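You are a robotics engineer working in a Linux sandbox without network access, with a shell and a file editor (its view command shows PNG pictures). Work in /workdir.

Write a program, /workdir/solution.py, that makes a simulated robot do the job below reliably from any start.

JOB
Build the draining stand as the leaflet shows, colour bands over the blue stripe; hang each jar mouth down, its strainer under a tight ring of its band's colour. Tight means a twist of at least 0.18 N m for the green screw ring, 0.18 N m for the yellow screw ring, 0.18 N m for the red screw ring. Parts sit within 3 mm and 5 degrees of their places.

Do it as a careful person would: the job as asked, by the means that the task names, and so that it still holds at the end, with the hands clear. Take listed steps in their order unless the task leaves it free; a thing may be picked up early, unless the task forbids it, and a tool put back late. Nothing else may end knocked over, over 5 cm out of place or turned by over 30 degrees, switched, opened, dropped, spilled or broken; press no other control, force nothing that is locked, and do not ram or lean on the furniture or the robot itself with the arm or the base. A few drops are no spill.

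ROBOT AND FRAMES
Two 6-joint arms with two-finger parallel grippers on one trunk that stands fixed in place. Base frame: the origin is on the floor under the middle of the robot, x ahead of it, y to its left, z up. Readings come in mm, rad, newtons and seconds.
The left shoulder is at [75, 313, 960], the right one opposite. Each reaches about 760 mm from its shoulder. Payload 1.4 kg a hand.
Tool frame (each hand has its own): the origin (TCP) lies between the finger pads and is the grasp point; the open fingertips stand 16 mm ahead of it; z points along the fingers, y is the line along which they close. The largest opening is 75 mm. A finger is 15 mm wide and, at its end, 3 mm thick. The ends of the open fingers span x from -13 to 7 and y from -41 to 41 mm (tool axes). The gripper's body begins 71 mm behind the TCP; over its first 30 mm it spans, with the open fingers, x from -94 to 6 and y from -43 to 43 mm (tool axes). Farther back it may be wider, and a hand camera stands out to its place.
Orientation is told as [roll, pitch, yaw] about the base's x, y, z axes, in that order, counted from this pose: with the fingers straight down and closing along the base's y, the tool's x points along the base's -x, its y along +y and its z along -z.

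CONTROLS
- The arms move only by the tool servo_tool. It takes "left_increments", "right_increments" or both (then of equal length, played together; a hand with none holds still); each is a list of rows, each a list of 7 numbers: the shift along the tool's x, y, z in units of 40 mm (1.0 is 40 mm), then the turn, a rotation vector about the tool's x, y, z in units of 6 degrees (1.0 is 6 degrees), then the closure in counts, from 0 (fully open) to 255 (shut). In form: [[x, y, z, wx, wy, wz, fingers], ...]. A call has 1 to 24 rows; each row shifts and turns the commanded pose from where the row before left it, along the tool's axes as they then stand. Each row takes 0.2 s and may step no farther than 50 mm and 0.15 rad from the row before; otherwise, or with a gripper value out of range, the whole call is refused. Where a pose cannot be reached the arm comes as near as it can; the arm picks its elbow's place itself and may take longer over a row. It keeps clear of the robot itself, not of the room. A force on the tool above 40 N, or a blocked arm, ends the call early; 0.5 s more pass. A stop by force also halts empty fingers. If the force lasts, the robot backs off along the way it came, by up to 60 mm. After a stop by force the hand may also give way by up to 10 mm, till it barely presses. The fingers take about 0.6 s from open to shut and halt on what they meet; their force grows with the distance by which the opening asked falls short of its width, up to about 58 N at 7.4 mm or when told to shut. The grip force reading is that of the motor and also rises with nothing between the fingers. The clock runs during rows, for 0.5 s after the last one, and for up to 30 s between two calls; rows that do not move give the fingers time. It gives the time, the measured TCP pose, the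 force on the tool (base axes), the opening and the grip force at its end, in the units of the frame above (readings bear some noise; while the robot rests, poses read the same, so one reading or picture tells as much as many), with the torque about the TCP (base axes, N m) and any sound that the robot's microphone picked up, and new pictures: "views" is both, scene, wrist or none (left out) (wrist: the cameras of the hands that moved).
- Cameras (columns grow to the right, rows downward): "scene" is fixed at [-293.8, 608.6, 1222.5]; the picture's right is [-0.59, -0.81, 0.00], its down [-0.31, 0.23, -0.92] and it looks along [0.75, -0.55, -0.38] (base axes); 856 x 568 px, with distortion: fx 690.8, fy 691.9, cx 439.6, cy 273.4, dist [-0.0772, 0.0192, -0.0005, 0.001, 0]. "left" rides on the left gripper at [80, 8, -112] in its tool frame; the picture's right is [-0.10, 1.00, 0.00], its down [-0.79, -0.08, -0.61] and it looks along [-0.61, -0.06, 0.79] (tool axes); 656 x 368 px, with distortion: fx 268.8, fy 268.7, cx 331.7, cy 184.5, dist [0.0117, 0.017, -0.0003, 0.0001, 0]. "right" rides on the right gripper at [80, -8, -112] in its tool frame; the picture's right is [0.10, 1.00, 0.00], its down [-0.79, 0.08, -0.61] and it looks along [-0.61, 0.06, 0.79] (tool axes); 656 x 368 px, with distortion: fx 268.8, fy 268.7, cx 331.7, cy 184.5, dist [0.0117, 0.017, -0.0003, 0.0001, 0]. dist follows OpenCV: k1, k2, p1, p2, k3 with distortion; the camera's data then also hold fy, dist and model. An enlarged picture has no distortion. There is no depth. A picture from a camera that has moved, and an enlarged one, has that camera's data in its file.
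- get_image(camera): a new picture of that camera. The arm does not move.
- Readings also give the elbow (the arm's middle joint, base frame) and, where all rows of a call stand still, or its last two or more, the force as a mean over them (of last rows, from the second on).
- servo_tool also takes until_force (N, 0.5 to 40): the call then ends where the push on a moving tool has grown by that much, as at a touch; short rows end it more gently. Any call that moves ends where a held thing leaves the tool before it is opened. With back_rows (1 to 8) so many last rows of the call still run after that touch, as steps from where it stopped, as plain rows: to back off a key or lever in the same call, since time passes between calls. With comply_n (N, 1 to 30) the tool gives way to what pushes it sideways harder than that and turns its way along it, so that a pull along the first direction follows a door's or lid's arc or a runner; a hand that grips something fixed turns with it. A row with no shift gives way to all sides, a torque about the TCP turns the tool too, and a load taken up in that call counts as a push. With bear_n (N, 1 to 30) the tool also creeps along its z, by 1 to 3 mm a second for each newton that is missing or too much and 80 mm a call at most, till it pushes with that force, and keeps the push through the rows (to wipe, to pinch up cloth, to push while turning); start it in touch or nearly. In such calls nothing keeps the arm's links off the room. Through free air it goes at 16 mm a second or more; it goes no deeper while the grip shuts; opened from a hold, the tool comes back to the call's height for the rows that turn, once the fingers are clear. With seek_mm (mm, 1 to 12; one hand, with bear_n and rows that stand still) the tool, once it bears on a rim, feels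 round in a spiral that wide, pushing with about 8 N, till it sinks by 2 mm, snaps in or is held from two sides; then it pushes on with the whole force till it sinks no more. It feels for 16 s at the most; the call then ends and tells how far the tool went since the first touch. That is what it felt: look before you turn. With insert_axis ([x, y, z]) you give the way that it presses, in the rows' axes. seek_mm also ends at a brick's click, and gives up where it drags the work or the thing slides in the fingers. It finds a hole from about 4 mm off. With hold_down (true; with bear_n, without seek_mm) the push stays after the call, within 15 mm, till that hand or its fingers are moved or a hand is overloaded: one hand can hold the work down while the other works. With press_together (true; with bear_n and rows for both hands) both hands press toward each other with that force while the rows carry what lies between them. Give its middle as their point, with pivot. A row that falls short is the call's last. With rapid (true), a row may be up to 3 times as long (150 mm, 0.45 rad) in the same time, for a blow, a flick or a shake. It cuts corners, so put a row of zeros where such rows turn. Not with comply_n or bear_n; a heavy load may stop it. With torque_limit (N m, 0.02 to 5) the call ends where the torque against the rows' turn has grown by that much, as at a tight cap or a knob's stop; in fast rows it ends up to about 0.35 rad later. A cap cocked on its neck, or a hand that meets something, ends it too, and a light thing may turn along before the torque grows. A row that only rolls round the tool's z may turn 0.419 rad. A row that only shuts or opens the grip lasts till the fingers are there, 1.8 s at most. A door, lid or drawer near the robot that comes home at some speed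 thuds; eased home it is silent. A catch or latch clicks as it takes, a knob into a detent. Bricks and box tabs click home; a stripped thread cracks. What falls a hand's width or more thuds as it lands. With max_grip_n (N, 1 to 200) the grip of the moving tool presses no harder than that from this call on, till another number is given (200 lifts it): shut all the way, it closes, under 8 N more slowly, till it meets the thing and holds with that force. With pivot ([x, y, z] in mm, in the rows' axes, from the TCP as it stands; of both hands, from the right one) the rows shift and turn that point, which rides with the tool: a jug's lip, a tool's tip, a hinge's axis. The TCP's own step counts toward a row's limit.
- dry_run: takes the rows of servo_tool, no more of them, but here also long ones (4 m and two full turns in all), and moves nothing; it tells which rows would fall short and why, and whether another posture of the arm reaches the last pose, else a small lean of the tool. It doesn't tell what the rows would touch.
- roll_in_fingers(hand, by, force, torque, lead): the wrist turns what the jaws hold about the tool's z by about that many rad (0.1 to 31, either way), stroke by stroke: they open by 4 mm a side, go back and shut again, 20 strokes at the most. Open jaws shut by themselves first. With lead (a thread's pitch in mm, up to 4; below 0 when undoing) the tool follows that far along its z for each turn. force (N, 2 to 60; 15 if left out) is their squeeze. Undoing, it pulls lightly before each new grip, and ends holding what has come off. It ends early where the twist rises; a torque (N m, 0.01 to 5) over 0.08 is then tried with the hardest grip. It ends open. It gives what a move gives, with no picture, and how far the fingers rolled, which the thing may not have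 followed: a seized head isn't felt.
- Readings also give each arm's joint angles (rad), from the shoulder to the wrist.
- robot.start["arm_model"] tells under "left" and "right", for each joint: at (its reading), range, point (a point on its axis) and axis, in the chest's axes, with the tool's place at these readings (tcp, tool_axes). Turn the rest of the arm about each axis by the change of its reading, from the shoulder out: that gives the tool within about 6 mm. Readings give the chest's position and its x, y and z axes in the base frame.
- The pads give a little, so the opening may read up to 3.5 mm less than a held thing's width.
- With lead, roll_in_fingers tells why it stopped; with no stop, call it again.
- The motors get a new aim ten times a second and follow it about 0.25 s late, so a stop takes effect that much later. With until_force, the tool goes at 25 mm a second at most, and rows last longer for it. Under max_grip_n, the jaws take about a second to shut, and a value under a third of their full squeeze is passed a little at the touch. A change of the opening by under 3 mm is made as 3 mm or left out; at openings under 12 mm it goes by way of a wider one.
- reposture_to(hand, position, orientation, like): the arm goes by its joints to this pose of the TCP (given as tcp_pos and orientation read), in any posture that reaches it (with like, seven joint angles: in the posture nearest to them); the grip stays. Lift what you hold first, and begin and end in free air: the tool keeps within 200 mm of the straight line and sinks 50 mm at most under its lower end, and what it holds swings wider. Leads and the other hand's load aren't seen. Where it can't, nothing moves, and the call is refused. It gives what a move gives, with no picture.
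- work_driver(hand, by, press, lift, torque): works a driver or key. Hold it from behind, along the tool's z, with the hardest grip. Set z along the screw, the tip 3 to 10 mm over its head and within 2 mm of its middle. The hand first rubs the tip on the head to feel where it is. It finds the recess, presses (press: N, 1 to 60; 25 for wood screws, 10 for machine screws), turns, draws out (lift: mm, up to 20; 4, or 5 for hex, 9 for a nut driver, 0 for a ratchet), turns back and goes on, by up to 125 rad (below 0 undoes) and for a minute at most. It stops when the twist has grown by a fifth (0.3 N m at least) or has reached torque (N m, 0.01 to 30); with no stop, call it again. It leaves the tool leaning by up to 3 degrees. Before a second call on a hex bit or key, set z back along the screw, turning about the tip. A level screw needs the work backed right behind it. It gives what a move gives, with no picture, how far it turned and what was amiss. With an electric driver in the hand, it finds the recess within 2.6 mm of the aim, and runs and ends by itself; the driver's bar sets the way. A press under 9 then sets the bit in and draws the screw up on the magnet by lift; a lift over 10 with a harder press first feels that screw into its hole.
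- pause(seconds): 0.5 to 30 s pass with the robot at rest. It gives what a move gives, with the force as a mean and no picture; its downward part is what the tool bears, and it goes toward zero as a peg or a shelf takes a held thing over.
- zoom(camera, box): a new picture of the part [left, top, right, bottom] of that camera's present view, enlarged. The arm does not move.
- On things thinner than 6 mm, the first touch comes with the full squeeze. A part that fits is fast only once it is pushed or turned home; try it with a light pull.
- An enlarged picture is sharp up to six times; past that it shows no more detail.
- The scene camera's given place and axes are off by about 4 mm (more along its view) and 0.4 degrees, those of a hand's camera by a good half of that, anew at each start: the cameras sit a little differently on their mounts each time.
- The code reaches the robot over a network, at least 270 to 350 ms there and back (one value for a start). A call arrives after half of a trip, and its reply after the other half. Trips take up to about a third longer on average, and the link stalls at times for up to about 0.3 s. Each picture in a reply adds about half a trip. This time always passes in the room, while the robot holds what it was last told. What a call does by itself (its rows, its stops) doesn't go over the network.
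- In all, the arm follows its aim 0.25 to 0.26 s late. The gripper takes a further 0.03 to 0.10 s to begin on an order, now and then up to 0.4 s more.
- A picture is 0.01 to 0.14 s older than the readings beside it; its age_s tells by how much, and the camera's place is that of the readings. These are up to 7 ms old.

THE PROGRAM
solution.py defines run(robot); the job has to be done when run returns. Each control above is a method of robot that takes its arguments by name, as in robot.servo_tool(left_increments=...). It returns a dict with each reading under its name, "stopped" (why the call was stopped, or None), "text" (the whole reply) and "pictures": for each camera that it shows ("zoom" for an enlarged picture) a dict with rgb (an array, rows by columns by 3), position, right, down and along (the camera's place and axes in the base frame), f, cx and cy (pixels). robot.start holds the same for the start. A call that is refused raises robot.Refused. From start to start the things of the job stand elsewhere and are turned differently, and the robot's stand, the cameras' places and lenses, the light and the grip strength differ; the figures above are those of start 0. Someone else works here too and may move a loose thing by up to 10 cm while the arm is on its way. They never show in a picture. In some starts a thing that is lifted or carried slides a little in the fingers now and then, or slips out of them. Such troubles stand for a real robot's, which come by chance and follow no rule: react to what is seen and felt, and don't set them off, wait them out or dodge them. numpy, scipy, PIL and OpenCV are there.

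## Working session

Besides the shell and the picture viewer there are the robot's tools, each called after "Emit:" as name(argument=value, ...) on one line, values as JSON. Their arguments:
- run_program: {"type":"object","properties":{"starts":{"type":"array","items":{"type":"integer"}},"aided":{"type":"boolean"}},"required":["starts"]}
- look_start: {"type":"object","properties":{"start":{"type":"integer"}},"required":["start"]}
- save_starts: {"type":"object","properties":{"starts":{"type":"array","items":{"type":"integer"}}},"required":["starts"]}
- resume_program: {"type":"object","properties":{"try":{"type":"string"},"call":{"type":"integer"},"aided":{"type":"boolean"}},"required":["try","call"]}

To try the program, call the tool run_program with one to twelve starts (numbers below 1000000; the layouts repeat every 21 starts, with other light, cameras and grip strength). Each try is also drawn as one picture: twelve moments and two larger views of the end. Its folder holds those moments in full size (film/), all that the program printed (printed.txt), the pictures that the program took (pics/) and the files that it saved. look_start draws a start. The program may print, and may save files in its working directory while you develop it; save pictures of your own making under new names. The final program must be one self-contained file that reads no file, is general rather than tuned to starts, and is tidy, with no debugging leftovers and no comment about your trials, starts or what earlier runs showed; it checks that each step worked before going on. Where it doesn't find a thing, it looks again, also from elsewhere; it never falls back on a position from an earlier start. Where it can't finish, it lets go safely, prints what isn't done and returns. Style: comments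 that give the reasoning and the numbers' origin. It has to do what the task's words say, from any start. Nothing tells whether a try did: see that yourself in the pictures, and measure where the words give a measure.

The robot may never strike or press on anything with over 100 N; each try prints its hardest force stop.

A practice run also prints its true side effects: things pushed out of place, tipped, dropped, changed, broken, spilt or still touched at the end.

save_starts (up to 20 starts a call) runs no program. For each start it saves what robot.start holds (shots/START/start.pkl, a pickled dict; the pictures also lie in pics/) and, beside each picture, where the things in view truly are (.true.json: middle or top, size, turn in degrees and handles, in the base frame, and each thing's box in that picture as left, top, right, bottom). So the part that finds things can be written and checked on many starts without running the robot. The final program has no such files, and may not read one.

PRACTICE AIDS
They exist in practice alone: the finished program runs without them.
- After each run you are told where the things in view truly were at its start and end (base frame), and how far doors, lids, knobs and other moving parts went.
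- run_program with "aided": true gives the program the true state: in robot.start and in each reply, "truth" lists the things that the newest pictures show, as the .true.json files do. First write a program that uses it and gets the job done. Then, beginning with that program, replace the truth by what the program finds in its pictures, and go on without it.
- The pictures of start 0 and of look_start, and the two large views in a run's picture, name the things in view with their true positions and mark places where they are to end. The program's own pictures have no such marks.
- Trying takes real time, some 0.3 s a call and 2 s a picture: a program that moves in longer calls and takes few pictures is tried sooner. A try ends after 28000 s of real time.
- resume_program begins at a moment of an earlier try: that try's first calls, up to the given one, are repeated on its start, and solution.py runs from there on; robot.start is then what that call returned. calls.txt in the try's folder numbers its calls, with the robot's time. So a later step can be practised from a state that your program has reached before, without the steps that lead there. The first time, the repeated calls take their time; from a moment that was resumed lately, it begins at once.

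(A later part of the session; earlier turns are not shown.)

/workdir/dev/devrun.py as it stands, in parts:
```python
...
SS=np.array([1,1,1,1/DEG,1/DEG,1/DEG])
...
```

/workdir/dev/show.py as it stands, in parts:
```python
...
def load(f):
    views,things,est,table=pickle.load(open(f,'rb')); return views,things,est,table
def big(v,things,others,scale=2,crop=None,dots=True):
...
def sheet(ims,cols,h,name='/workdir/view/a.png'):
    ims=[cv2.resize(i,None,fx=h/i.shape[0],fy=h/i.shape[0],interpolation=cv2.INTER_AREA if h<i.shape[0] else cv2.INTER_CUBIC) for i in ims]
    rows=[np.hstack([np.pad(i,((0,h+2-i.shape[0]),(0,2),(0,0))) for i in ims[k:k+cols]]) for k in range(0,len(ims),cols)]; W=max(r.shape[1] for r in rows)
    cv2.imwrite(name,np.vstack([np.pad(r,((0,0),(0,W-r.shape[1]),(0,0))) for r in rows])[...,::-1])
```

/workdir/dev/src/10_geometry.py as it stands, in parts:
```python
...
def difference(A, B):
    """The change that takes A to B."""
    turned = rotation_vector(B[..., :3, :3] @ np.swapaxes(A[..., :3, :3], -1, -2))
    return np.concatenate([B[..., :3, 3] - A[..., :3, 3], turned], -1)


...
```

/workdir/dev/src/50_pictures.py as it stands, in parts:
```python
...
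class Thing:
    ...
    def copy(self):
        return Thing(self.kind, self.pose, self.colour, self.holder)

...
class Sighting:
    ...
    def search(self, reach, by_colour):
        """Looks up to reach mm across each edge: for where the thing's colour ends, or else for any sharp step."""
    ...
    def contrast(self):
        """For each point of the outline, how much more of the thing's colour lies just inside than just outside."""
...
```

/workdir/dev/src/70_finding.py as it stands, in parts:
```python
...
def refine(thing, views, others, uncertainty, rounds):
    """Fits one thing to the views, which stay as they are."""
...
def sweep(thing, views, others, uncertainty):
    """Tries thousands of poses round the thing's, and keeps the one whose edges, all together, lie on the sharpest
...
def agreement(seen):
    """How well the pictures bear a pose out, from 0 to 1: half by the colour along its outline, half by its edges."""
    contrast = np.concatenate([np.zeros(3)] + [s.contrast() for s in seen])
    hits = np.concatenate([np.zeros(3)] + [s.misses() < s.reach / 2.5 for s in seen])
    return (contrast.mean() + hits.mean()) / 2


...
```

```bash
cd /workdir/runs; sed -n '/^\[42[0-9]/,/^\[50[0-9]/p' 022_start6/say.txt | cut -c1-170 | grep -v -E "measure|off" | tail -32; grep -E "^4(7[4-9]|8[0-2]) " 022_start6/trace.txt | cut -c1-170; echo; sed -n '/^\[79[0-9]/,/^\[82[0-9]/p' 022_start6/say.txt | cut -c1-170 | grep -v -E "measure|off" | tail -14;  grep -E "^81[0-7] " 022_start6/trace.txt | cut -c1-170; echo;  sed -n '/^\[8[34][0-9]/,/^\[86[2-9]/p' 022_start14/say.txt | cut -c1-170 | grep -v -E "measure|off" | tail -14; grep -E "^8(5[4-9]|6[01]) " 022_start14/trace.txt | cut -c1-170
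```

```text
[426 702s] >> hang_jar red
[426 702s] saved 0426_hang_jar
[426 702s] >> cap_jar red
[426 702s] >> put jar 
[426 702s] >> pick right jar jar
[426 702s] pick right jar 56.0 0.3328598201291625 18.018917370424546
[431 720s] recognise jar [ 540. -172.  796.] merit 0.68 [-2.5 -0.6 -0.6  0.   0.1 -0.6]
[440 732s] recognise jar held merit 0.74 [ 0.3  0.1 -0.2  0.1 -0.6 -0.1]
[443 737s] recognise jar held merit 0.74 [-0.2  0.1 -0.4  0.  -0.2  0.1]
[457 753s] short 0.9752550306910734
[463 760s] recognise jar [395. -75. 796.] merit 0.76 [ 0.8 -0.9  0.   0.   0.  -0. ]
[465 761s] placed [-1.3  0.9  0.  -0.  -0.   0.1]
[465 761s] >> put strainer 
[465 761s] >> pick right strainer strainer
[465 761s] pick right strainer 38 0.6661222276838191 23.999632741241115
[469 769s] recognise strainer [ 511. -365.  742.] merit 1.00 [-1.7 -0.8 -0.  -0.   0.   0. ]
[480 783s] recognise strainer held merit 0.93 [ 0.3 -0.3 -0.7  0.1 -0.4 -0. ]
[485 793s] >> find_again strainer
[485 793s] >> hunt strainer steel  
[498 816s] seek strainer 0.79 [ 440. -151.  751.] [(0.77, array([ 438., -154.,  753.]))]
[498 816s] >> hang_jar red
[498 816s] saved 0498_hang_jar
[498 816s] >> cap_jar red
[498 816s] >> put strainer 
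[498 816s] >> pick right strainer strainer
[498 816s] pick right strainer 38 0.47120222317777405 4.611239355956114
[503 834s] recognise strainer [ 438. -154.  753.] merit 1.01 [0.6 0.8 0.  0.  0.  0. ]
474 776s servo_tool r rows 2 sum [ 0.3 -1.8 -0.6  0.1 -0.   0.1] grip 71 -> p [501.8, -363.0, 759.6] w 53.7 f [-0.5, 0.3, -0.6] t [0.01, -0.02, -0.04] 
475 777s servo_tool r rows 2 sum [ 0.3 -0.3  4.3  0.1 -0.2 -0.1] grip 71 -> p [501.2, -362.5, 755.3] w 53.7 f [-1.3, -0.4, 0.5] t [-0.02, 0.02, 0.0] 
476 778s servo_tool r rows 2 sum [-0.1 -0.8  0.1  0.  -0.   0.1] grip 71 -> p [502.8, -363.4, 754.3] w 53.7 f [0.6, 0.1, 0.9] t [0.0, 0.03, -0.03] 
477 779s servo_tool r rows 1 sum [0. 0. 0. 0. 0. 0.] grip 255 -> p [502.7, -363.7, 754.2] w 36.3 f [0.61, 0.12, 0.72] t [0.05, 0.04, -0.03] 
478 782s servo_tool r rows 9 sum [-23.8  -1.1 -60.5  -0.    0.    0. ] grip 255 -> p [499.9, -364.2, 812.4] w 36.3 f [0.1, 0.3, -2.2] t [-0.01, -0.04, -0.01] 
481 788s servo_tool r rows 17 sum [-179.8  254.1  -41.8  -33.3   -0.1  -83.7] grip 255 -> p [419.0, -113.5, 910.3] w 0.0 f [0.4, 1.0, -0.4] t [0.02, -0.01, -0.03] 

[794 1323s] short 0.46286022130709625
[801 1329s] recognise capped jar [528. 188. 848.] merit 0.61 [ 1.1  0.3 -1.5  0.  -0.4  0.1]
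[804 1332s] placed [-2.1 -1.3  1.3 -0.7  0.6 -0. ]
[804 1332s] >> hang_jar green
[804 1332s] saved 0804_hang_jar
[804 1332s] >> cap_jar green
[804 1332s] >> put jar 
[804 1332s] >> pick right jar jar
[804 1332s] pick right jar 56.0 1.5443708855012357 31.464787665996464
[808 1346s] recognise jar [ 556. -340.  763.] merit 0.74 [-1.7 -1.8 -0.2  0.   0.  -0.5]
[820 1364s] >> find_again jar
811 1350s servo_tool r rows 4 sum [13.6  7.5 18.3  0.1 -0.1  0.8] grip 0 -> p [550.9, -351.8, 809.5] w 75.0 f [-4.7, 2.3, 0.3] t [0.05, 0.0, -0.01] 
812 1351s servo_tool r rows 5 sum [19.6  5.9 36.5 -0.  -0.1  0.3] grip 0 -> p [549.9, -351.2, 766.6] w 75.0 f [2.4, -0.7, 0.3] t [-0.01, 0.02, 0.05] 
813 1353s servo_tool r rows 2 sum [ 2.  -0.9  3.5  0.1 -0.   0. ] grip 0 -> p [549.2, -350.8, 761.1] w 75.0 f [-1.2, 0.7, 0.4] t [0.01, 0.0, 0.01] 
814 1354s servo_tool r rows 2 sum [-0.2 -0.8 -0.7  0.  -0.  -0. ] grip 0 -> p [550.0, -350.9, 761.4] w 75.0 f [-1.5, 0.1, 1.0] t [0.02, -0.03, -0.02] 
815 1356s servo_tool r rows 1 sum [0. 0. 0. 0. 0. 0.] grip 255 -> p [551.0, -351.5, 761.3] w 55.2 f [0.58, -0.33, 0.88] t [-0.05, -0.03, 0.0] 
816 1359s servo_tool r rows 9 sum [-31.7  -8.9 -55.9  -0.   -0.    0. ] grip 255 -> p [549.5, -350.8, 819.9] w 0.0 f [0.9, -0.6, -0.5] t [0.03, 0.01, 0.02] 

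[838 1326s] recognise jar [ 747. -340.  763.] merit 0.46 [-0.9  1.6 -0.2  0.   0.   0. ]
[838 1326s] >> hang_jar green
[838 1326s] saved 0838_hang_jar
[838 1326s] >> cap_jar green
[838 1326s] >> put jar 
[838 1326s] ways inf 2.146691895519874
[838 1326s] >> pick right jar jar
[838 1326s] pick right jar 56.0 0.9433264390557583 48.00000345972629
[841 1334s] recognise jar [ 746. -338.  763.] merit 0.44 [-0.9 -0.5 -1.2 -0.  -0.  -0.1]
[860 1360s] recognise jar held merit 0.71 [-2.4 -0.5  3.2 -0.2  0.1 -0.2]
[860 1360s] >> put jar 
[865 1371s] >> find_again jar
854 1351s servo_tool r rows 2 sum [-0.2 -0.1  0.  -0.  -0.   0. ] grip 0 -> p [714.6, -334.4, 767.6] w 75.0 f [0.7, 0.3, 1.0] t [0.02, 0.02, -0.01] 
855 1352s servo_tool r rows 2 sum [-0.1 -0.   0.  -0.  -0.   0. ] grip 0 -> p [714.4, -334.3, 767.2] w 75.0 f [0.1, -0.2, 0.7] t [-0.01, 0.02, 0.05] 
856 1354s servo_tool r rows 2 sum [-0.1 -0.1  0.1 -0.  -0.   0. ] grip 0 -> p [714.4, -334.3, 767.1] w 75.0 f [0.2, -0.8, 0.6] t [0.0, 0.01, 0.05] 
857 1356s servo_tool r rows 1 sum [0. 0. 0. 0. 0. 0.] grip 255 -> p [715.3, -334.5, 767.1] w 54.5 f [-0.24, -0.28, 0.83] t [-0.02, 0.05, 0.02] 
858 1358s servo_tool r rows 9 sum [-48.4  -2.4 -43.4  -0.    0.    0. ] grip 255 -> p [709.2, -334.0, 816.5] w 54.5 f [3.7, -0.4, -2.9] t [0.0, 0.01, 0.0] 
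861 1366s servo_tool r rows 21 sum [ 15.5 522.9   8.7 -70.1   2.9 -51.4] grip 255 -> p [367.3, 32.4, 856.0] w 0.0 f [-1.4, -1.6, 1.1] t [-0.02, 0.06, -0.05] 
```

```bash
cd /workdir/runs; sed -n '/^\[50[0-9]/,/^\[66[0-9]/p' 022_start6/say.txt | cut -c1-170 | grep -v -E "measure|off|saved" | tail -42 | head -36; cat 022_start6/printed.txt
```

```text
[953 1573s] >> pick left ring ring
[953 1573s] pick left ring 46 0.762702451932055 17.999348619289787
[958 1587s] recognise ring [375. 228. 743.] merit 0.89 [-0.3  0.1  0.1 -0.   0.   0.2]
[977 1612s] recognise ring held merit 0.86 [ 0.1  0.2 -0.6 -0.  -0.5  0.1]
[983 1624s] recognise ring held merit 0.83 [ 1.   0.1 -2.4  0.  -0.1 -0.1]
[983 1624s] recognise jar [394. -72. 796.] merit 0.66 [-0.1  1.3  0.2  0.  -0.  -0. ]
[983 1624s] recognise strainer [394. -70. 843.] merit 0.77 [-0.3 -1.2  1.   0.  -0.4 -0.3]
[1006 1650s] short 0.3119336916983002
[1013 1658s] recognise ring [395. -71. 849.] merit 0.89 [-2.5  1.9  0.5 -0.3  1.1  0. ]
[1013 1658s] recognise jar [395. -71. 796.] merit 0.73 [-2.4  2.4  0.3  0.  -0.   0.2]
[1013 1658s] recognise ring [390. -67. 850.] merit 0.91 [ 2.3 -2.4  0.   0.1  0.2  0.2]
[1016 1660s] placed [ 0.  -0.5 -0.1  0.4 -0.5 -0.1]
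[1016 1660s] >> start_thread jar ring
[1022 1679s] recognise ring [393. -69. 849.] merit 1.01 [ 0.6  0.6 -0.3  0.2 -0.  -0.3]
[1038 1705s] recognise ring [399. -67. 848.] merit 0.97 [ 2.8 -0.9 -0.5  0.4  0.1 -1.4]
[1051 1726s] recognise capped jar held merit 0.71 [-0.   0.8 -1.9  0.1  0.4  0.3]
[1051 1726s] >> hand_over right capped jar 
[1051 1726s] handover [ 29.91  18.76 131.09 -52.15 -25.74 -88.5 ] 0.34219191994073617 [-0.46  0.79  0.41] [  0.51  -0.88 -32.64]
[1058 1742s] recognise capped jar held merit 0.68 [ 0.3  0.2 -1.1 -0.  -0.1 -0.1]
[1094 1782s] tight 154.99999999999994 [0.32 0.3 ]
[1096 1784s] tight 159.99999999999994 [0.53 0.46]
[1096 1784s] >> withdraw right
[1100 1790s] >> put capped jar 
[1108 1810s] recognise capped jar held merit 0.72 [0.2 0.1 0.4 0.1 0.1 0.1]
[1108 1810s] recognise bar [528. 188. 811.] merit 0.85 [-0.1 -0.5  0.1 -0.2  0.4  0. ]
[1134 1840s] short 0.236722345753833
[1141 1847s] recognise capped jar [536. 261. 848.] merit 0.58 [ 1.4 -0.4 -0.8  0.7 -0.9  0.9]
[1144 1849s] placed [-2.   0.7  0.7 -0.4  0.8 -0.3]
[1144 1849s] >> inspect
[1151 1861s] recognise bar [529. 187. 810.] merit 0.71 [ 0.5  0.1 -0.2 -0.3  0.1 -0.3]
[1151 1861s] recognise capped jar [530. 189. 846.] merit 0.53 [-0.  -1.7 -0.1  0.6  1.7 -0.2]
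[1151 1861s] recognise capped jar [538. 260. 847.] merit 0.66 [ 0.4 -0.7 -0.4  0.3  0.4  0.2]
[1151 1861s] >> hang_jar red
[1151 1861s] >> cap_jar red
[1151 1861s] >> hunt jar jade  
[1216 1997s] XX cap_jar Missing('no jar can be found')
hang_jar: the ring isn't where it was
hang_jar: stopped in row 13 (right hand): the held thing left the tool; the commanded pose is now the measured one
hang_jar: no red ring can be found
hang_jar: stopped in row 9 (right hand): the held thing left the tool; the commanded pose is now the measured one
hang_jar: no jar can be found
END ['the red jar (no jar can be found)'] 1222 calls
```

View /workdir/runs/022_start6/film.png

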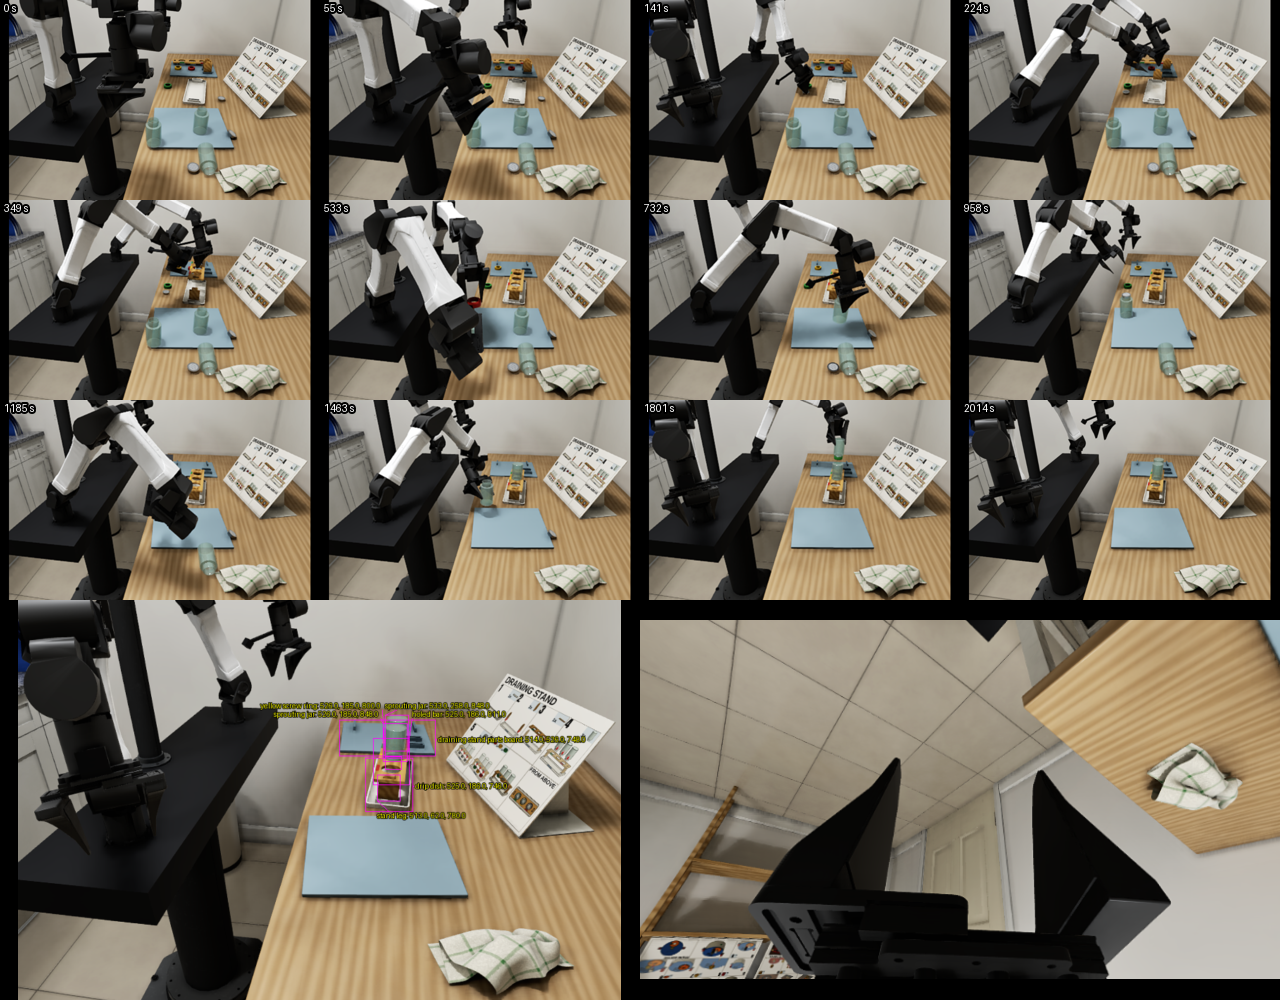

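```bash
cd /workdir/runs; cat > ../dev/lg.py <<'E'
import sys,re
run,a,b=sys.argv[1],int(sys.argv[2]),int(sys.argv[3]); full=len(sys.argv)>4
for l in open(f'/workdir/runs/{run}/'+('trace.txt' if full else 'say.txt')):
    m=re.match(r'(?:# )?\s*(?:!! )?\[?(\d+) ',l)
    if m and a<=int(m.group(1)) <=b and not re.search(r'\] (saved|measure|off)' if not full else r'\] (saved|measure)',l): print(l.rstrip().replace('servo_tool ','').replace('recognise','rec')[:170])
E
python ../dev/lg.py 022_start6 290 366; python ../dev/lg.py 022_start6 335 362 f | grep -v '^#'
```

```text
[293 476s] short 3.3996942274658295
[300 483s] rec strainer [ 368. -262.  843.] merit 0.71 [ 0.3  0.8  0.4  0.7 -0.4 -0.9]
[303 485s] placed [-0.1 -0.8 -0.6 -0.3 -0.1 -0.4]
[303 485s] >> put ring
[303 485s] >> pick left ring ring
[303 485s] pick left ring 46 1.0601986592373438 47.99605439650592
[309 501s] rec ring [510. 500. 753.] merit 1.02 [-1.2 -2.  -0.1  0.   0.  -0. ]
[320 516s] rec ring held merit 0.73 [-0.7  0.7 -0.5 -0.2 -0.1  0.1]
[327 531s] rec ring held merit 0.75 [-0.3  0.8 -2.7  0.2 -2.1 -0.4]
[327 531s] rec jar [ 368. -262.  796.] merit 0.58 [-0.5  2.   0.1  0.  -0.  -0. ]
[327 531s] rec strainer [ 368. -260.  843.] merit 0.73 [-0.  -0.2  0.4  0.1 -0.2  0.2]
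[343 552s] short -0.575298390971966
[350 560s] rec ring [ 368. -261.  849.] merit 0.93 [-1.7  2.8 -0.3  0.4  0.3 -0. ]
[350 560s] rec jar [ 368. -261.  796.] merit 0.65 [-1.6  2.2  0.2  0.  -0.  -0.1]
[350 560s] rec ring [ 364. -256.  849.] merit 0.96 [ 1.6 -2.2  0.1  0.1 -0.3  0.7]
[353 562s] placed [ 0.1 -0.7 -0.1 -0.  -0.2  0.1]
[353 562s] >> start_thread jar ring
[360 581s] rec ring [ 366. -258.  849.] merit 0.98 [ 0.3 -1.1 -0.5  0.3  0.3  0.1]
335 540s l rows 2 sum [ 4.9 -0.3  4.7  0.1 -1.3 -0.6] grip 255 -> p [352.1, -270.0, 884.5] w 45.3 f [-0.3, -0.5, 0.2] t [0.02, 0.03, -0.02]
336 541s l rows 2 sum [-0.3  0.1  0.6 -0.  -0.   0. ] grip 255 -> p [352.1, -270.3, 885.0] w 45.3 f [0.6, 1.4, -0.2] t [-0.03, -0.01, 0.01]
337 542s l rows 2 sum [-0.2  0.1  0.1 -0.  -0.   0. ] grip 255 -> p [352.2, -270.2, 884.8] w 45.3 f [-0.7, -0.1, -0.1] t [0.02, -0.03, 0.0]
338 543s l rows 2 sum [ 0.1 -0.   0.2 -0.   0.   0. ] grip 255 -> p [352.2, -270.2, 884.8] w 45.3 f [-0.9, 0.1, -1.0] t [0.05, -0.01, 0.02]
339 545s l rows 2 sum [ 0.2 -0.   0.2 -0.   0.   0. ] grip 255 -> p [352.2, -270.2, 884.8] w 45.3 f [0.1, -0.1, -0.1] t [0.02, -0.01, 0.01]
340 546s l rows 2 sum [ 0.3 -0.1  0.2  0.   0.  -0. ] grip 255 -> p [352.4, -270.2, 884.8] w 45.3 f [0.9, -1.0, 0.6] t [0.0, 0.03, -0.03]
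341 547s l rows 1 sum [ 2.8 -0.3  2.9 -0.1 -0.2 -0.1] grip 255 -> p [351.7, -272.0, 886.2] w 45.3 f [1.1, -3.0, 0.0] t [-0.03, 0.0, -0.05]
342 548s l rows 2 sum [ 3.5  0.8  2.1 -0.   0.1 -0.1] grip 255 -> p [352.9, -271.3, 883.1] w 45.3 f [0.6, 0.4, 0.2] t [0.03, -0.01, -0.02]
343 552s l rows 18 sum [39.2 -3.1  1.3  0.7  6.9 -0.2] grip 255 -> p [351.5, -268.0, 875.8] w 45.3 f [0.9, -0.5, 2.5] t [-0.06, -0.01, -0.04]
344 554s l rows 4 sum [-32.8   3.2  -6.1  -0.2  -5.5   0.8] grip 255 -> p [351.9, -268.5, 877.2] w 45.3 f [1.4, -0.5, 1.2] t [0.08, 0.01, -0.02]
345 555s l rows 1 sum [0. 0. 0. 0. 0. 0.] grip 65 -> p [351.3, -267.9, 876.6] w 56.1 f [-1.08, 1.72, 0.13] t [-0.02, 0.01, 0.01]
346 557s l rows 3 sum [-9.2  0.4 -7.8 -0.   0.   0. ] grip 65 -> p [350.9, -266.8, 881.2] w 56.1 f [-0.2, 1.3, -0.4] t [-0.03, 0.03, -0.02]
347 558s l rows 5 sum [-40.    1.6 -34.8  -0.    0.    0. ] grip 65 -> p [351.1, -264.2, 931.6] w 56.1 f [-1.4, 2.2, -1.3] t [-0.07, -0.03, 0.01]
354 564s r rows 1 sum [0. 0. 0. 0. 0. 0.] grip 51 -> p [353.8, -333.5, 911.9] w 59.7 f [-0.62, 0.32, 0.3] t [0.01, -0.02, 0.01]
355 568s l rows 15 sum [ 146.9  467.3 -214.1  -36.5   16.1  -42.3] grip 65 -> p [506.1, 214.0, 994.4] w 56.1 f [3.1, -0.6, 1.4] t [-0.01, -0.02, 0.0]
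356 572s l rows 14 sum [ 277.7  337.4 -111.8  -30.1   19.2  -63.1] grip 65 -> p [167.5, 449.0, 973.2] w 56.1 f [0.7, 0.7, 0.1] t [-0.02, 0.0, 0.0]
357 576s r rows 16 sum [  38.6  -24.3   32.4   37.5   -3.7 -102.8] grip 51 -> p [310.9, -293.7, 909.5] w 59.7 f [-0.2, -0.9, -0.5] t [0.01, -0.02, -0.03]
358 580s r rows 15 sum [-51.5 -31.  -12.8  21.1  17.5 -82.9] grip 51 -> p [362.4, -258.5, 922.5] w 59.7 f [0.1, -0.3, -0.1] t [0.02, -0.04, 0.01]
```

```bash
cd /workdir/runs; python ../dev/lg.py 022_start6 360 402 f | cut -c1-160; grep -n "heard" 022_start*/trace.txt | cut -c1-150; grep -c sound 022_start6/calls.txt
```

```text
# [360 581s] rec ring [ 366. -258.  849.] merit 0.98 [ 0.3 -1.1 -0.5  0.3  0.3  0.1]
363 585s r rows 5 sum [ 2.1 -1.4 42.  -0.4  0.2 -0.1] grip 51 -> p [363.1, -261.0, 879.7] w 59.7 f [-0.2, 0.3, 1.2] t [0.02, 0.01, -0.04]
364 587s r rows 4 sum [-1.1 -1.1 24.5  0.   0.1 -0.2] grip 51 -> p [363.5, -260.3, 854.9] w 59.7 f [0.3, 0.2, -0.6] t [0.02, 0.04, -0.01]
365 588s r rows 2 sum [ 0.   0.5 -0.9  0.2 -0.   0. ] grip 51 -> p [363.4, -260.3, 854.9] w 59.7 f [0.3, 0.1, -0.2] t [0.03, 0.01, -0.01]
366 589s r rows 2 sum [ 0.3  0.3 -0.5  0.1 -0.   0.1] grip 51 -> p [363.4, -260.3, 854.8] w 59.7 f [1.2, 0.3, 0.7] t [0.01, 0.01, 0.01]
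367 590s r rows 2 sum [ 0.4  0.2 -0.5  0.1 -0.   0.1] grip 51 -> p [363.3, -260.6, 854.9] w 59.7 f [0.5, -0.4, -0.3] t [0.03, 0.0, -0.02]
368 592s r rows 2 sum [ 0.2 -0.2 -0.3  0.1 -0.   0. ] grip 51 -> p [363.3, -260.6, 854.9] w 59.7 f [-0.9, 0.4, -0.4] t [0.03, 0.01, -0.02]
369 593s r rows 2 sum [ 0.1 -0.1 -0.2  0.1 -0.   0. ] grip 51 -> p [362.4, -262.0, 853.9] w 59.7 f [0.5, 0.0, 0.3] t [-0.02, 0.0, -0.01]
370 594s r rows 1 sum [0. 0. 0. 0. 0. 0.] grip 255 -> p [362.8, -262.2, 854.1] w 45.3 f [-0.01, 0.46, 0.01] t [0.02, 0.0, 0.02]
371 600s r rows 23 sum [ -2.1  -7.9  11.3   2.2  -1.1 180. ] grip 255 -> p [357.3, -258.5, 851.5] w 45.3 f [1.7, 1.0, 5.2] t [-0.05, 0.0, 0.02]
372 601s r rows 1 sum [ 5.1  0.3 -6.9 -0.4  1.3 -0.6] grip 255 -> p [356.6, -257.5, 851.9] w 45.3 f [0.8, 0.7, 0.1] t [-0.01, 0.01, 0.01]
373 602s r rows 1 sum [0. 0. 0. 0. 0. 0.] grip 51 -> p [356.6, -257.8, 851.8] w 60.3 f [0.65, 0.34, 0.39] t [-0.04, 0.02, -0.02]
374 606s r rows 13 sum [  -1.5   -2.2   -3.5    0.5   -0.3 -180. ] grip 51 -> p [358.8, -262.1, 853.9] w 60.3 f [-2.1, -0.2, -0.3] t [0.04, 0.05, -0.06]
# [376 607s] rec ring [ 361. -260.  848.] merit 0.17 [ 0.5 -0.3 -1.3  0.1 -1.4 -0.1]
# [376 607s] XX start_thread Lost("the ring isn't where it was")
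# [376 607s] >> recover the ring isn't where it was
378 610s l rows 1 sum [-3.3 -2.4  0.5  0.2 -0.4  0.5] grip 65 -> p [168.3, 448.2, 971.5] w 56.1 f [-0.3, -1.5, -1.7] t [-0.07, 0.03, -0.02]
379 611s r rows 1 sum [1.  1.1 1.1 0.1 0.  0.3] grip 51 -> p [357.5, -263.4, 852.5] w 60.3 f [0.8, 0.3, 0.1] t [0.0, 0.02, 0.02]
380 614s r rows 9 sum [  1.    3.6 -64.9  -0.   -0.   -0. ] grip 51 -> p [355.6, -263.0, 915.2] w 60.3 f [0.7, -0.4, -0.4] t [0.02, -0.07, 0.05]
381 615s r rows 1 sum [0. 0. 0. 0. 0. 0.] grip 0 -> p [355.9, -263.0, 915.5] w 75.0 f [0.62, -0.05, -0.39] t [0.01, 0.04, 0.03]
382 618s r rows 11 sum [-3.8 35.4 22.9 29.9 -8.4 36.8] grip 0 -> p [331.9, -262.8, 893.3] w 75.0 f [0.9, 0.6, 0.5] t [0.01, 0.01, 0.02]
385 622s l rows 1 sum [0. 0. 0. 0. 0. 0.] grip 0 -> p [168.6, 448.2, 971.8] w 75.0 f [-0.5, 0.26, -0.1] t [0.02, 0.01, 0.0]
386 625s l rows 13 sum [  49.  -380.6  159.    39.8   24.7   -7.4] grip 0 -> p [479.2, 171.2, 977.2] w 75.0 f [1.1, 1.1, 1.2] t [0.03, 0.05, 0.0]
387 628s l rows 12 sum [246.5 -36.2 264.   -7.7  42.8 -11.4] grip 0 -> p [366.3, -169.8, 938.7] w 75.0 f [-0.4, 1.9, 0.6] t [-0.02, -0.01, -0.01]
# [389 630s] rec ring [ 361. -260.  848.] merit 0.17 [ 1.3  0.9 -0.4 -0.9  0.1 -0. ]
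390 633s r rows 6 sum [ 19.3   6.1 -11.3  -6.7   8.3 -10.5] grip 0 -> p [316.2, -280.8, 895.3] w 75.0 f [-0.4, 0.2, -0.4] t [0.02, -0.03, -0.05]
393 637s l rows 5 sum [-18.5  -3.9  15.4  -8.8  -5.4  -6.7] grip 0 -> p [376.8, -178.9, 920.1] w 75.0 f [-4.3, 2.8, 0.0] t [-0.03, 0.03, 0.0]
# [395 638s] rec jar [ 361. -259.  796.] merit 0.20 [-4.8 -3.1 -0.2  0.   0.   0. ]
# [395 638s] >> find_again jar
# [395 638s] >> hunt jar jade
396 643s r rows 10 sum [ 48.4  -7.6  30.4 -14.7  -7.7  37. ] grip 0 -> p [312.1, -320.8, 860.1] w 75.0 f [-0.4, 0.0, 1.1] t [0.01, 0.03, 0.01]
399 648s l rows 8 sum [ 11.7  55.   16.1   3.4 -13.3  29.4] grip 0 -> p [328.5, -160.7, 883.5] w 75.0 f [1.2, -0.3, -1.2] t [0.02, 0.01, 0.02]
402 653s r rows 8 sum [  3.5  -8.9  -8.3   9.3  -1.8 -28.5] grip 0 -> p [314.9, -329.1, 865.4] w 75.0 f [0.7, -0.5, 1.0] t [0.01, -0.01, -0.02]
022_start14/trace.txt:895:   !! ['heard: thud', 'stopped in row 19 (right hand): the held thing left the tool; the commanded pose is now the measured 
022_start6/trace.txt:470:   !! ['heard: thud', 'stopped in row 13 (right hand): the held thing left the tool; the commanded pose is now the measured o
0
```

```bash
cd /workdir/runs; grep -h -B1 "slid in" 022_start*/say.txt | grep -v "recover" | grep recognise | cut -c1-140; for s in 0 2 8 9 16; do grep -B1 "XX.*slid in" 022_start$s/say.txt | grep recognise | cut -c1-8 | tr '\n' ' '; echo $s; done; cat ../dev/v.py ../dev/show.py ../dev/t4.py
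```

```text
[322 562s] recognise strainer held merit 0.57 [ -7.2  -0.4  -2.5  -0.1 -76.6   0.2]
[332 584s] recognise strainer held merit 0.56 [ 8.3  0.8  0.4  0.3 77.1 -0.4]
[745 1277s] recognise capped jar held merit 0.27 [32.2  0.4 -6.5  0.4 52.9  0. ]
[752 1291s] recognise capped jar held merit 0.37 [-43.3  -0.2   4.5  -0.9 -51.1  -0.4]
[209 404s] recognise strainer held merit 0.50 [ -5.    0.4  -6.3  -0.2 -80.3   0.2]
[625 988s] recognise strainer held merit 0.62 [ -7.8  -0.    1.2   0.4 -89.8  -0.7]
[464 752s] recognise strainer held merit 0.52 [ 1.6 -0.3 -7.7 -0.2 69.1 -0.6]
[473 768s] recognise strainer held merit 0.58 [ -0.4   1.2   6.1   0.1 -68.8   0.4]
[322 562 [332 584 0
[209 404 2
[625 988 8
[464 752 [473 768 9
[745 127 [752 129 16
import sys,cv2,numpy as np
from show import sheet
d=sys.argv[1]; ims=[cv2.imread('/workdir/runs/%s/%s.jpg'%(d,n))[...,::-1] for n in sys.argv[2:]]
sheet(ims,2,368)
from devrun import *
def load(f):
    views,things,est,table=pickle.load(open(f,'rb')); return views,things,est,table
def big(v,things,others,scale=2,crop=None,dots=True):
    im=cv2.resize(v.image,None,fx=scale,fy=scale,interpolation=cv2.INTER_CUBIC); P=[]
    for s in sightings([v],things,others):
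        for q,sd in zip(s.locate()[1],s.side):
            P.append(q)
            if dots: cv2.circle(im,tuple((((q+.5)*scale-.5)*16).astype(int)),16,(255,0,255) if sd else (0,255,255),-1,cv2.LINE_AA,4)
    if crop and P:
        P=np.array(P)*scale; a=np.maximum(P.min(0)-crop,0).astype(int); b=(P.max(0)+crop).astype(int); im=im[a[1]:b[1],a[0]:b[0]]
    return im
def sheet(ims,cols,h,name='/workdir/view/a.png'):
    ims=[cv2.resize(i,None,fx=h/i.shape[0],fy=h/i.shape[0],interpolation=cv2.INTER_AREA if h<i.shape[0] else cv2.INTER_CUBIC) for i in ims]
    rows=[np.hstack([np.pad(i,((0,h+2-i.shape[0]),(0,2),(0,0))) for i in ims[k:k+cols]]) for k in range(0,len(ims),cols)]; W=max(r.shape[1] for r in rows)
    cv2.imwrite(name,np.vstack([np.pad(r,((0,0),(0,W-r.shape[1]),(0,0))) for r in rows])[...,::-1])
from show import *
import glob,re
class W(Handler):
    def __init__(s,est): s.estimate=est
    def trace(s,what,thing,trial,merit,views): s.out=(merit,trial)
for f in sorted(glob.glob('/workdir/runs/019_start[1237]/r*cap.pkl')):
    views,(t,),est,table=load(f)
    for x in est.things:
        if x.kind=='capped jar' and 'jade' not in x.colour: x.colour+=' jade'
    w=W(est); p=t.pose.copy(); t0=time.time()
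    try: w.recognise(t,views)
    except Lost: pass
    print(f[-20:-7],'held' if t.holder else 'hung',len(views),'%.2f'%w.out[0],(difference(p,w.out[1].pose)*SS).round(1),'%.1fs'%(time.time()-t0))
```

```bash
cd /workdir/dev; cat > t5.py <<'E'
from show import *
ims=[]
for f in ['0/r0322str','2/r0209str','8/r0625str','9/r0464str']:
    views,(t,),est,table=load('/workdir/runs/022_start'+f+'.pkl'); others=[x for x in est.things if x is not t]
    o=[]
    for share in (0.3,0.6,1):
        trial=t.copy(); sweep(trial,views,others,share*SLID); seen=refine(trial,views,others,SLID/2,[(1.5,False)]*2)
        o.append((round(agreement(seen),2),np.concatenate([s.contrast() for s in seen]).mean().round(2),(difference(t.pose,trial.pose)*SS).round(1)))
    print(f,len(views),o)
    ims+=[big(views[0],[t],others,4,60,False),big(views[0],[t],others,4,60)]
sheet(ims,4,300)
E
python t5.py
```

```text
0/r0322str 1 [(np.float64(0.32), np.float32(nan), array([ 0.7,  0.2, -1. ,  0.1, -0.2,  0.1])), (np.float64(0.33), np.float32(nan), array([ 0.7,  0.2, -1.1,  0.1, -0.3, -0.1])), (np.float64(0.32), np.float32(nan), array([ 0.6,  0.6, -0.9, -0.2, -0.2,  0.3]))]
2/r0209str 1 [(np.float64(0.3), np.float32(nan), array([ 0.2,  0.4, -0.2, -0. , -0.7, -0. ])), (np.float64(0.32), np.float32(nan), array([ 0.6,  0.6, -0.9, -0.2,  0.1,  0.2])), (np.float64(0.34), np.float32(nan), array([ 0.3,  0.6, -0.3, -0.1, -0.6,  0.6]))]
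8/r0625str 1 [(np.float64(0.36), np.float32(nan), array([ 0.3,  0.1, -1. , -0. , -0.3, -0.2])), (np.float64(0.36), np.float32(nan), array([ 0.4,  0. , -1.3, -0. , -0.5,  0.1])), (np.float64(0.35), np.float32(nan), array([ 1. , -0.1, -2.1, -0.1,  0.5,  0.3]))]
9/r0464str 1 [(np.float64(0.38), np.float32(nan), array([ 0.5,  0.6, -0.9,  0.1, -0.7, -0. ])), (np.float64(0.4), np.float32(nan), array([ 1.1,  0.7, -1.8, -0.1,  0.3, -0. ])), (np.float64(0.41), np.float32(nan), array([ 1.7,  0.8, -3. ,  0.4,  0.8,  0.8]))]/workdir/dev/t5.py:8: RuntimeWarning: Mean of empty slice.
  o.append((round(agreement(seen),2),np.concatenate([s.contrast() for s in seen]).mean().round(2),(difference(t.pose,trial.pose)*SS).round(1)))
numpy/_core/_methods.py:144: RuntimeWarning: invalid value encountered in divide
  ret = ret.dtype.type(ret / rcount)
```

View /workdir/view/a.png

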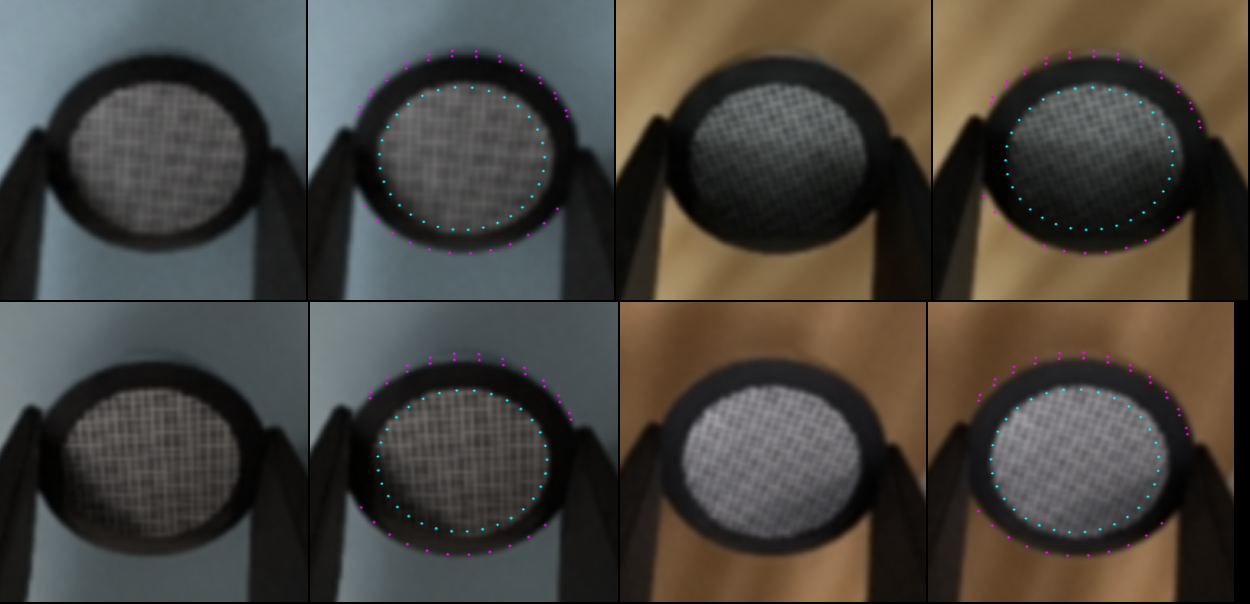

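```bash
cd /workdir/runs; python ../dev/lg.py 022_start16 640 800 | grep -v -E "met something|>> (put|pick|cap_jar|hang_jar)" | cut -c1-150 | tail -42; python ../dev/lg.py 022_start16 1100 1200 | tail -14
```

```text
[643 1119s] rec strainer [247. -53. 833.] merit 0.62 [-0.2  0.5  1.3 -0.2  0.2 -0.1]
[646 1122s] placed [ 0.1 -0.3  0.7  0.3 -0.1  0.3]
[646 1122s] pick left ring 46 0.6483453103402763 0.00022735080057468556
[652 1140s] rec ring [306. 362. 753.] merit 0.93 [ 0.5  0.4 -0.  -0.   0.  -0.1]
[667 1161s] rec ring held merit 0.85 [ 1.1  0.3 -0.4 -0.  -0.2 -0.1]
[673 1172s] rec ring held merit 0.95 [ 1.   0.2 -1.4  0.   0.8 -0. ]
[673 1172s] rec jar [247. -53. 786.] merit 0.51 [-0.6  0.8  0.   0.   0.  -0. ]
[673 1172s] rec strainer [247. -53. 832.] merit 0.82 [-1.4 -0.3  1.9 -0.8  1.5  1.6]
[688 1190s] short 0.43591294461407415
[695 1196s] rec ring [247. -52. 839.] merit 0.92 [ 0.3 -0.1  0.2 -0.2 -0.3 -0. ]
[698 1199s] placed [ 0.3  0.2 -0.4  0.3 -0.1 -0.2]
[698 1199s] >> start_thread jar ring
[704 1214s] rec ring [247. -52. 840.] merit 0.94 [ 0.4  1.1 -0.3 -0.3  0.4 -0. ]
[725 1247s] rec ring [247. -52. 838.] merit 0.46 [-3.4  4.   4.9 -2.6 17.2  1.3]
[745 1277s] rec capped jar held merit 0.27 [32.2  0.4 -6.5  0.4 52.9  0. ]
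[745 1277s] XX cap_jar Mishap('the capped jar has slid in the fingers')
[745 1277s] >> recover the capped jar has slid in the fingers
[752 1291s] rec capped jar held merit 0.37 [-43.3  -0.2   4.5  -0.9 -51.1  -0.4]
[752 1291s] XX put Mishap('the capped jar has slid in the fingers')
[752 1291s] >> recover the capped jar has slid in the fingers
[755 1296s] >> hand_over right capped jar
[755 1296s] handover [ 32.35  -6.15 136.06  -7.91 -43.07 -87.5 ] 0.3397334234568406 [0.   0.81 0.59] [ -0.    -2.79 -29.56]
[762 1310s] rec capped jar held merit 0.64 [-1.1 -0.4 -1.  -1.  -1.2 -0.1]
[797 1350s] rec capped jar held merit 0.72 [ 2.5 -0.1 -1.2  0.   0.4  0.1]
[1114 1836s] tight 89.99999999999999 [0.29 0.23]
[1117 1840s] tight 99.99999999999997 [0.4  0.38]
[1117 1840s] >> withdraw right
[1121 1846s] >> put capped jar
[1130 1870s] rec capped jar held merit 0.72 [ 0.9  0.1 -1.6  0.   0.7  0.1]
[1130 1870s] rec bar [444.  39. 810.] merit 0.70 [-0.   0.1  0.6 -0.1 -0.1 -0. ]
[1151 1894s] short 0.07983569648683897
[1158 1901s] rec capped jar [458. 112. 847.] merit 0.56 [ 0.3 -0.6 -0.3 -0.3  0.8 -0.4]
[1161 1904s] placed [-1.2  0.1 -0.8  0.3 -0.4 -0.1]
[1161 1904s] >> finish
[1165 1918s] END [] cpu 177
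[1165 1918s] VERDICT [('bar', [0.8, 1.2, 811.0], 0), ('leg', [124.1, 0.7, 780.0], 0), ('leg', [-124.1, -0.7, 780.0], 0), ('jar', [0.8, 1.2, 848.0], 180), ('strainer', [35
```

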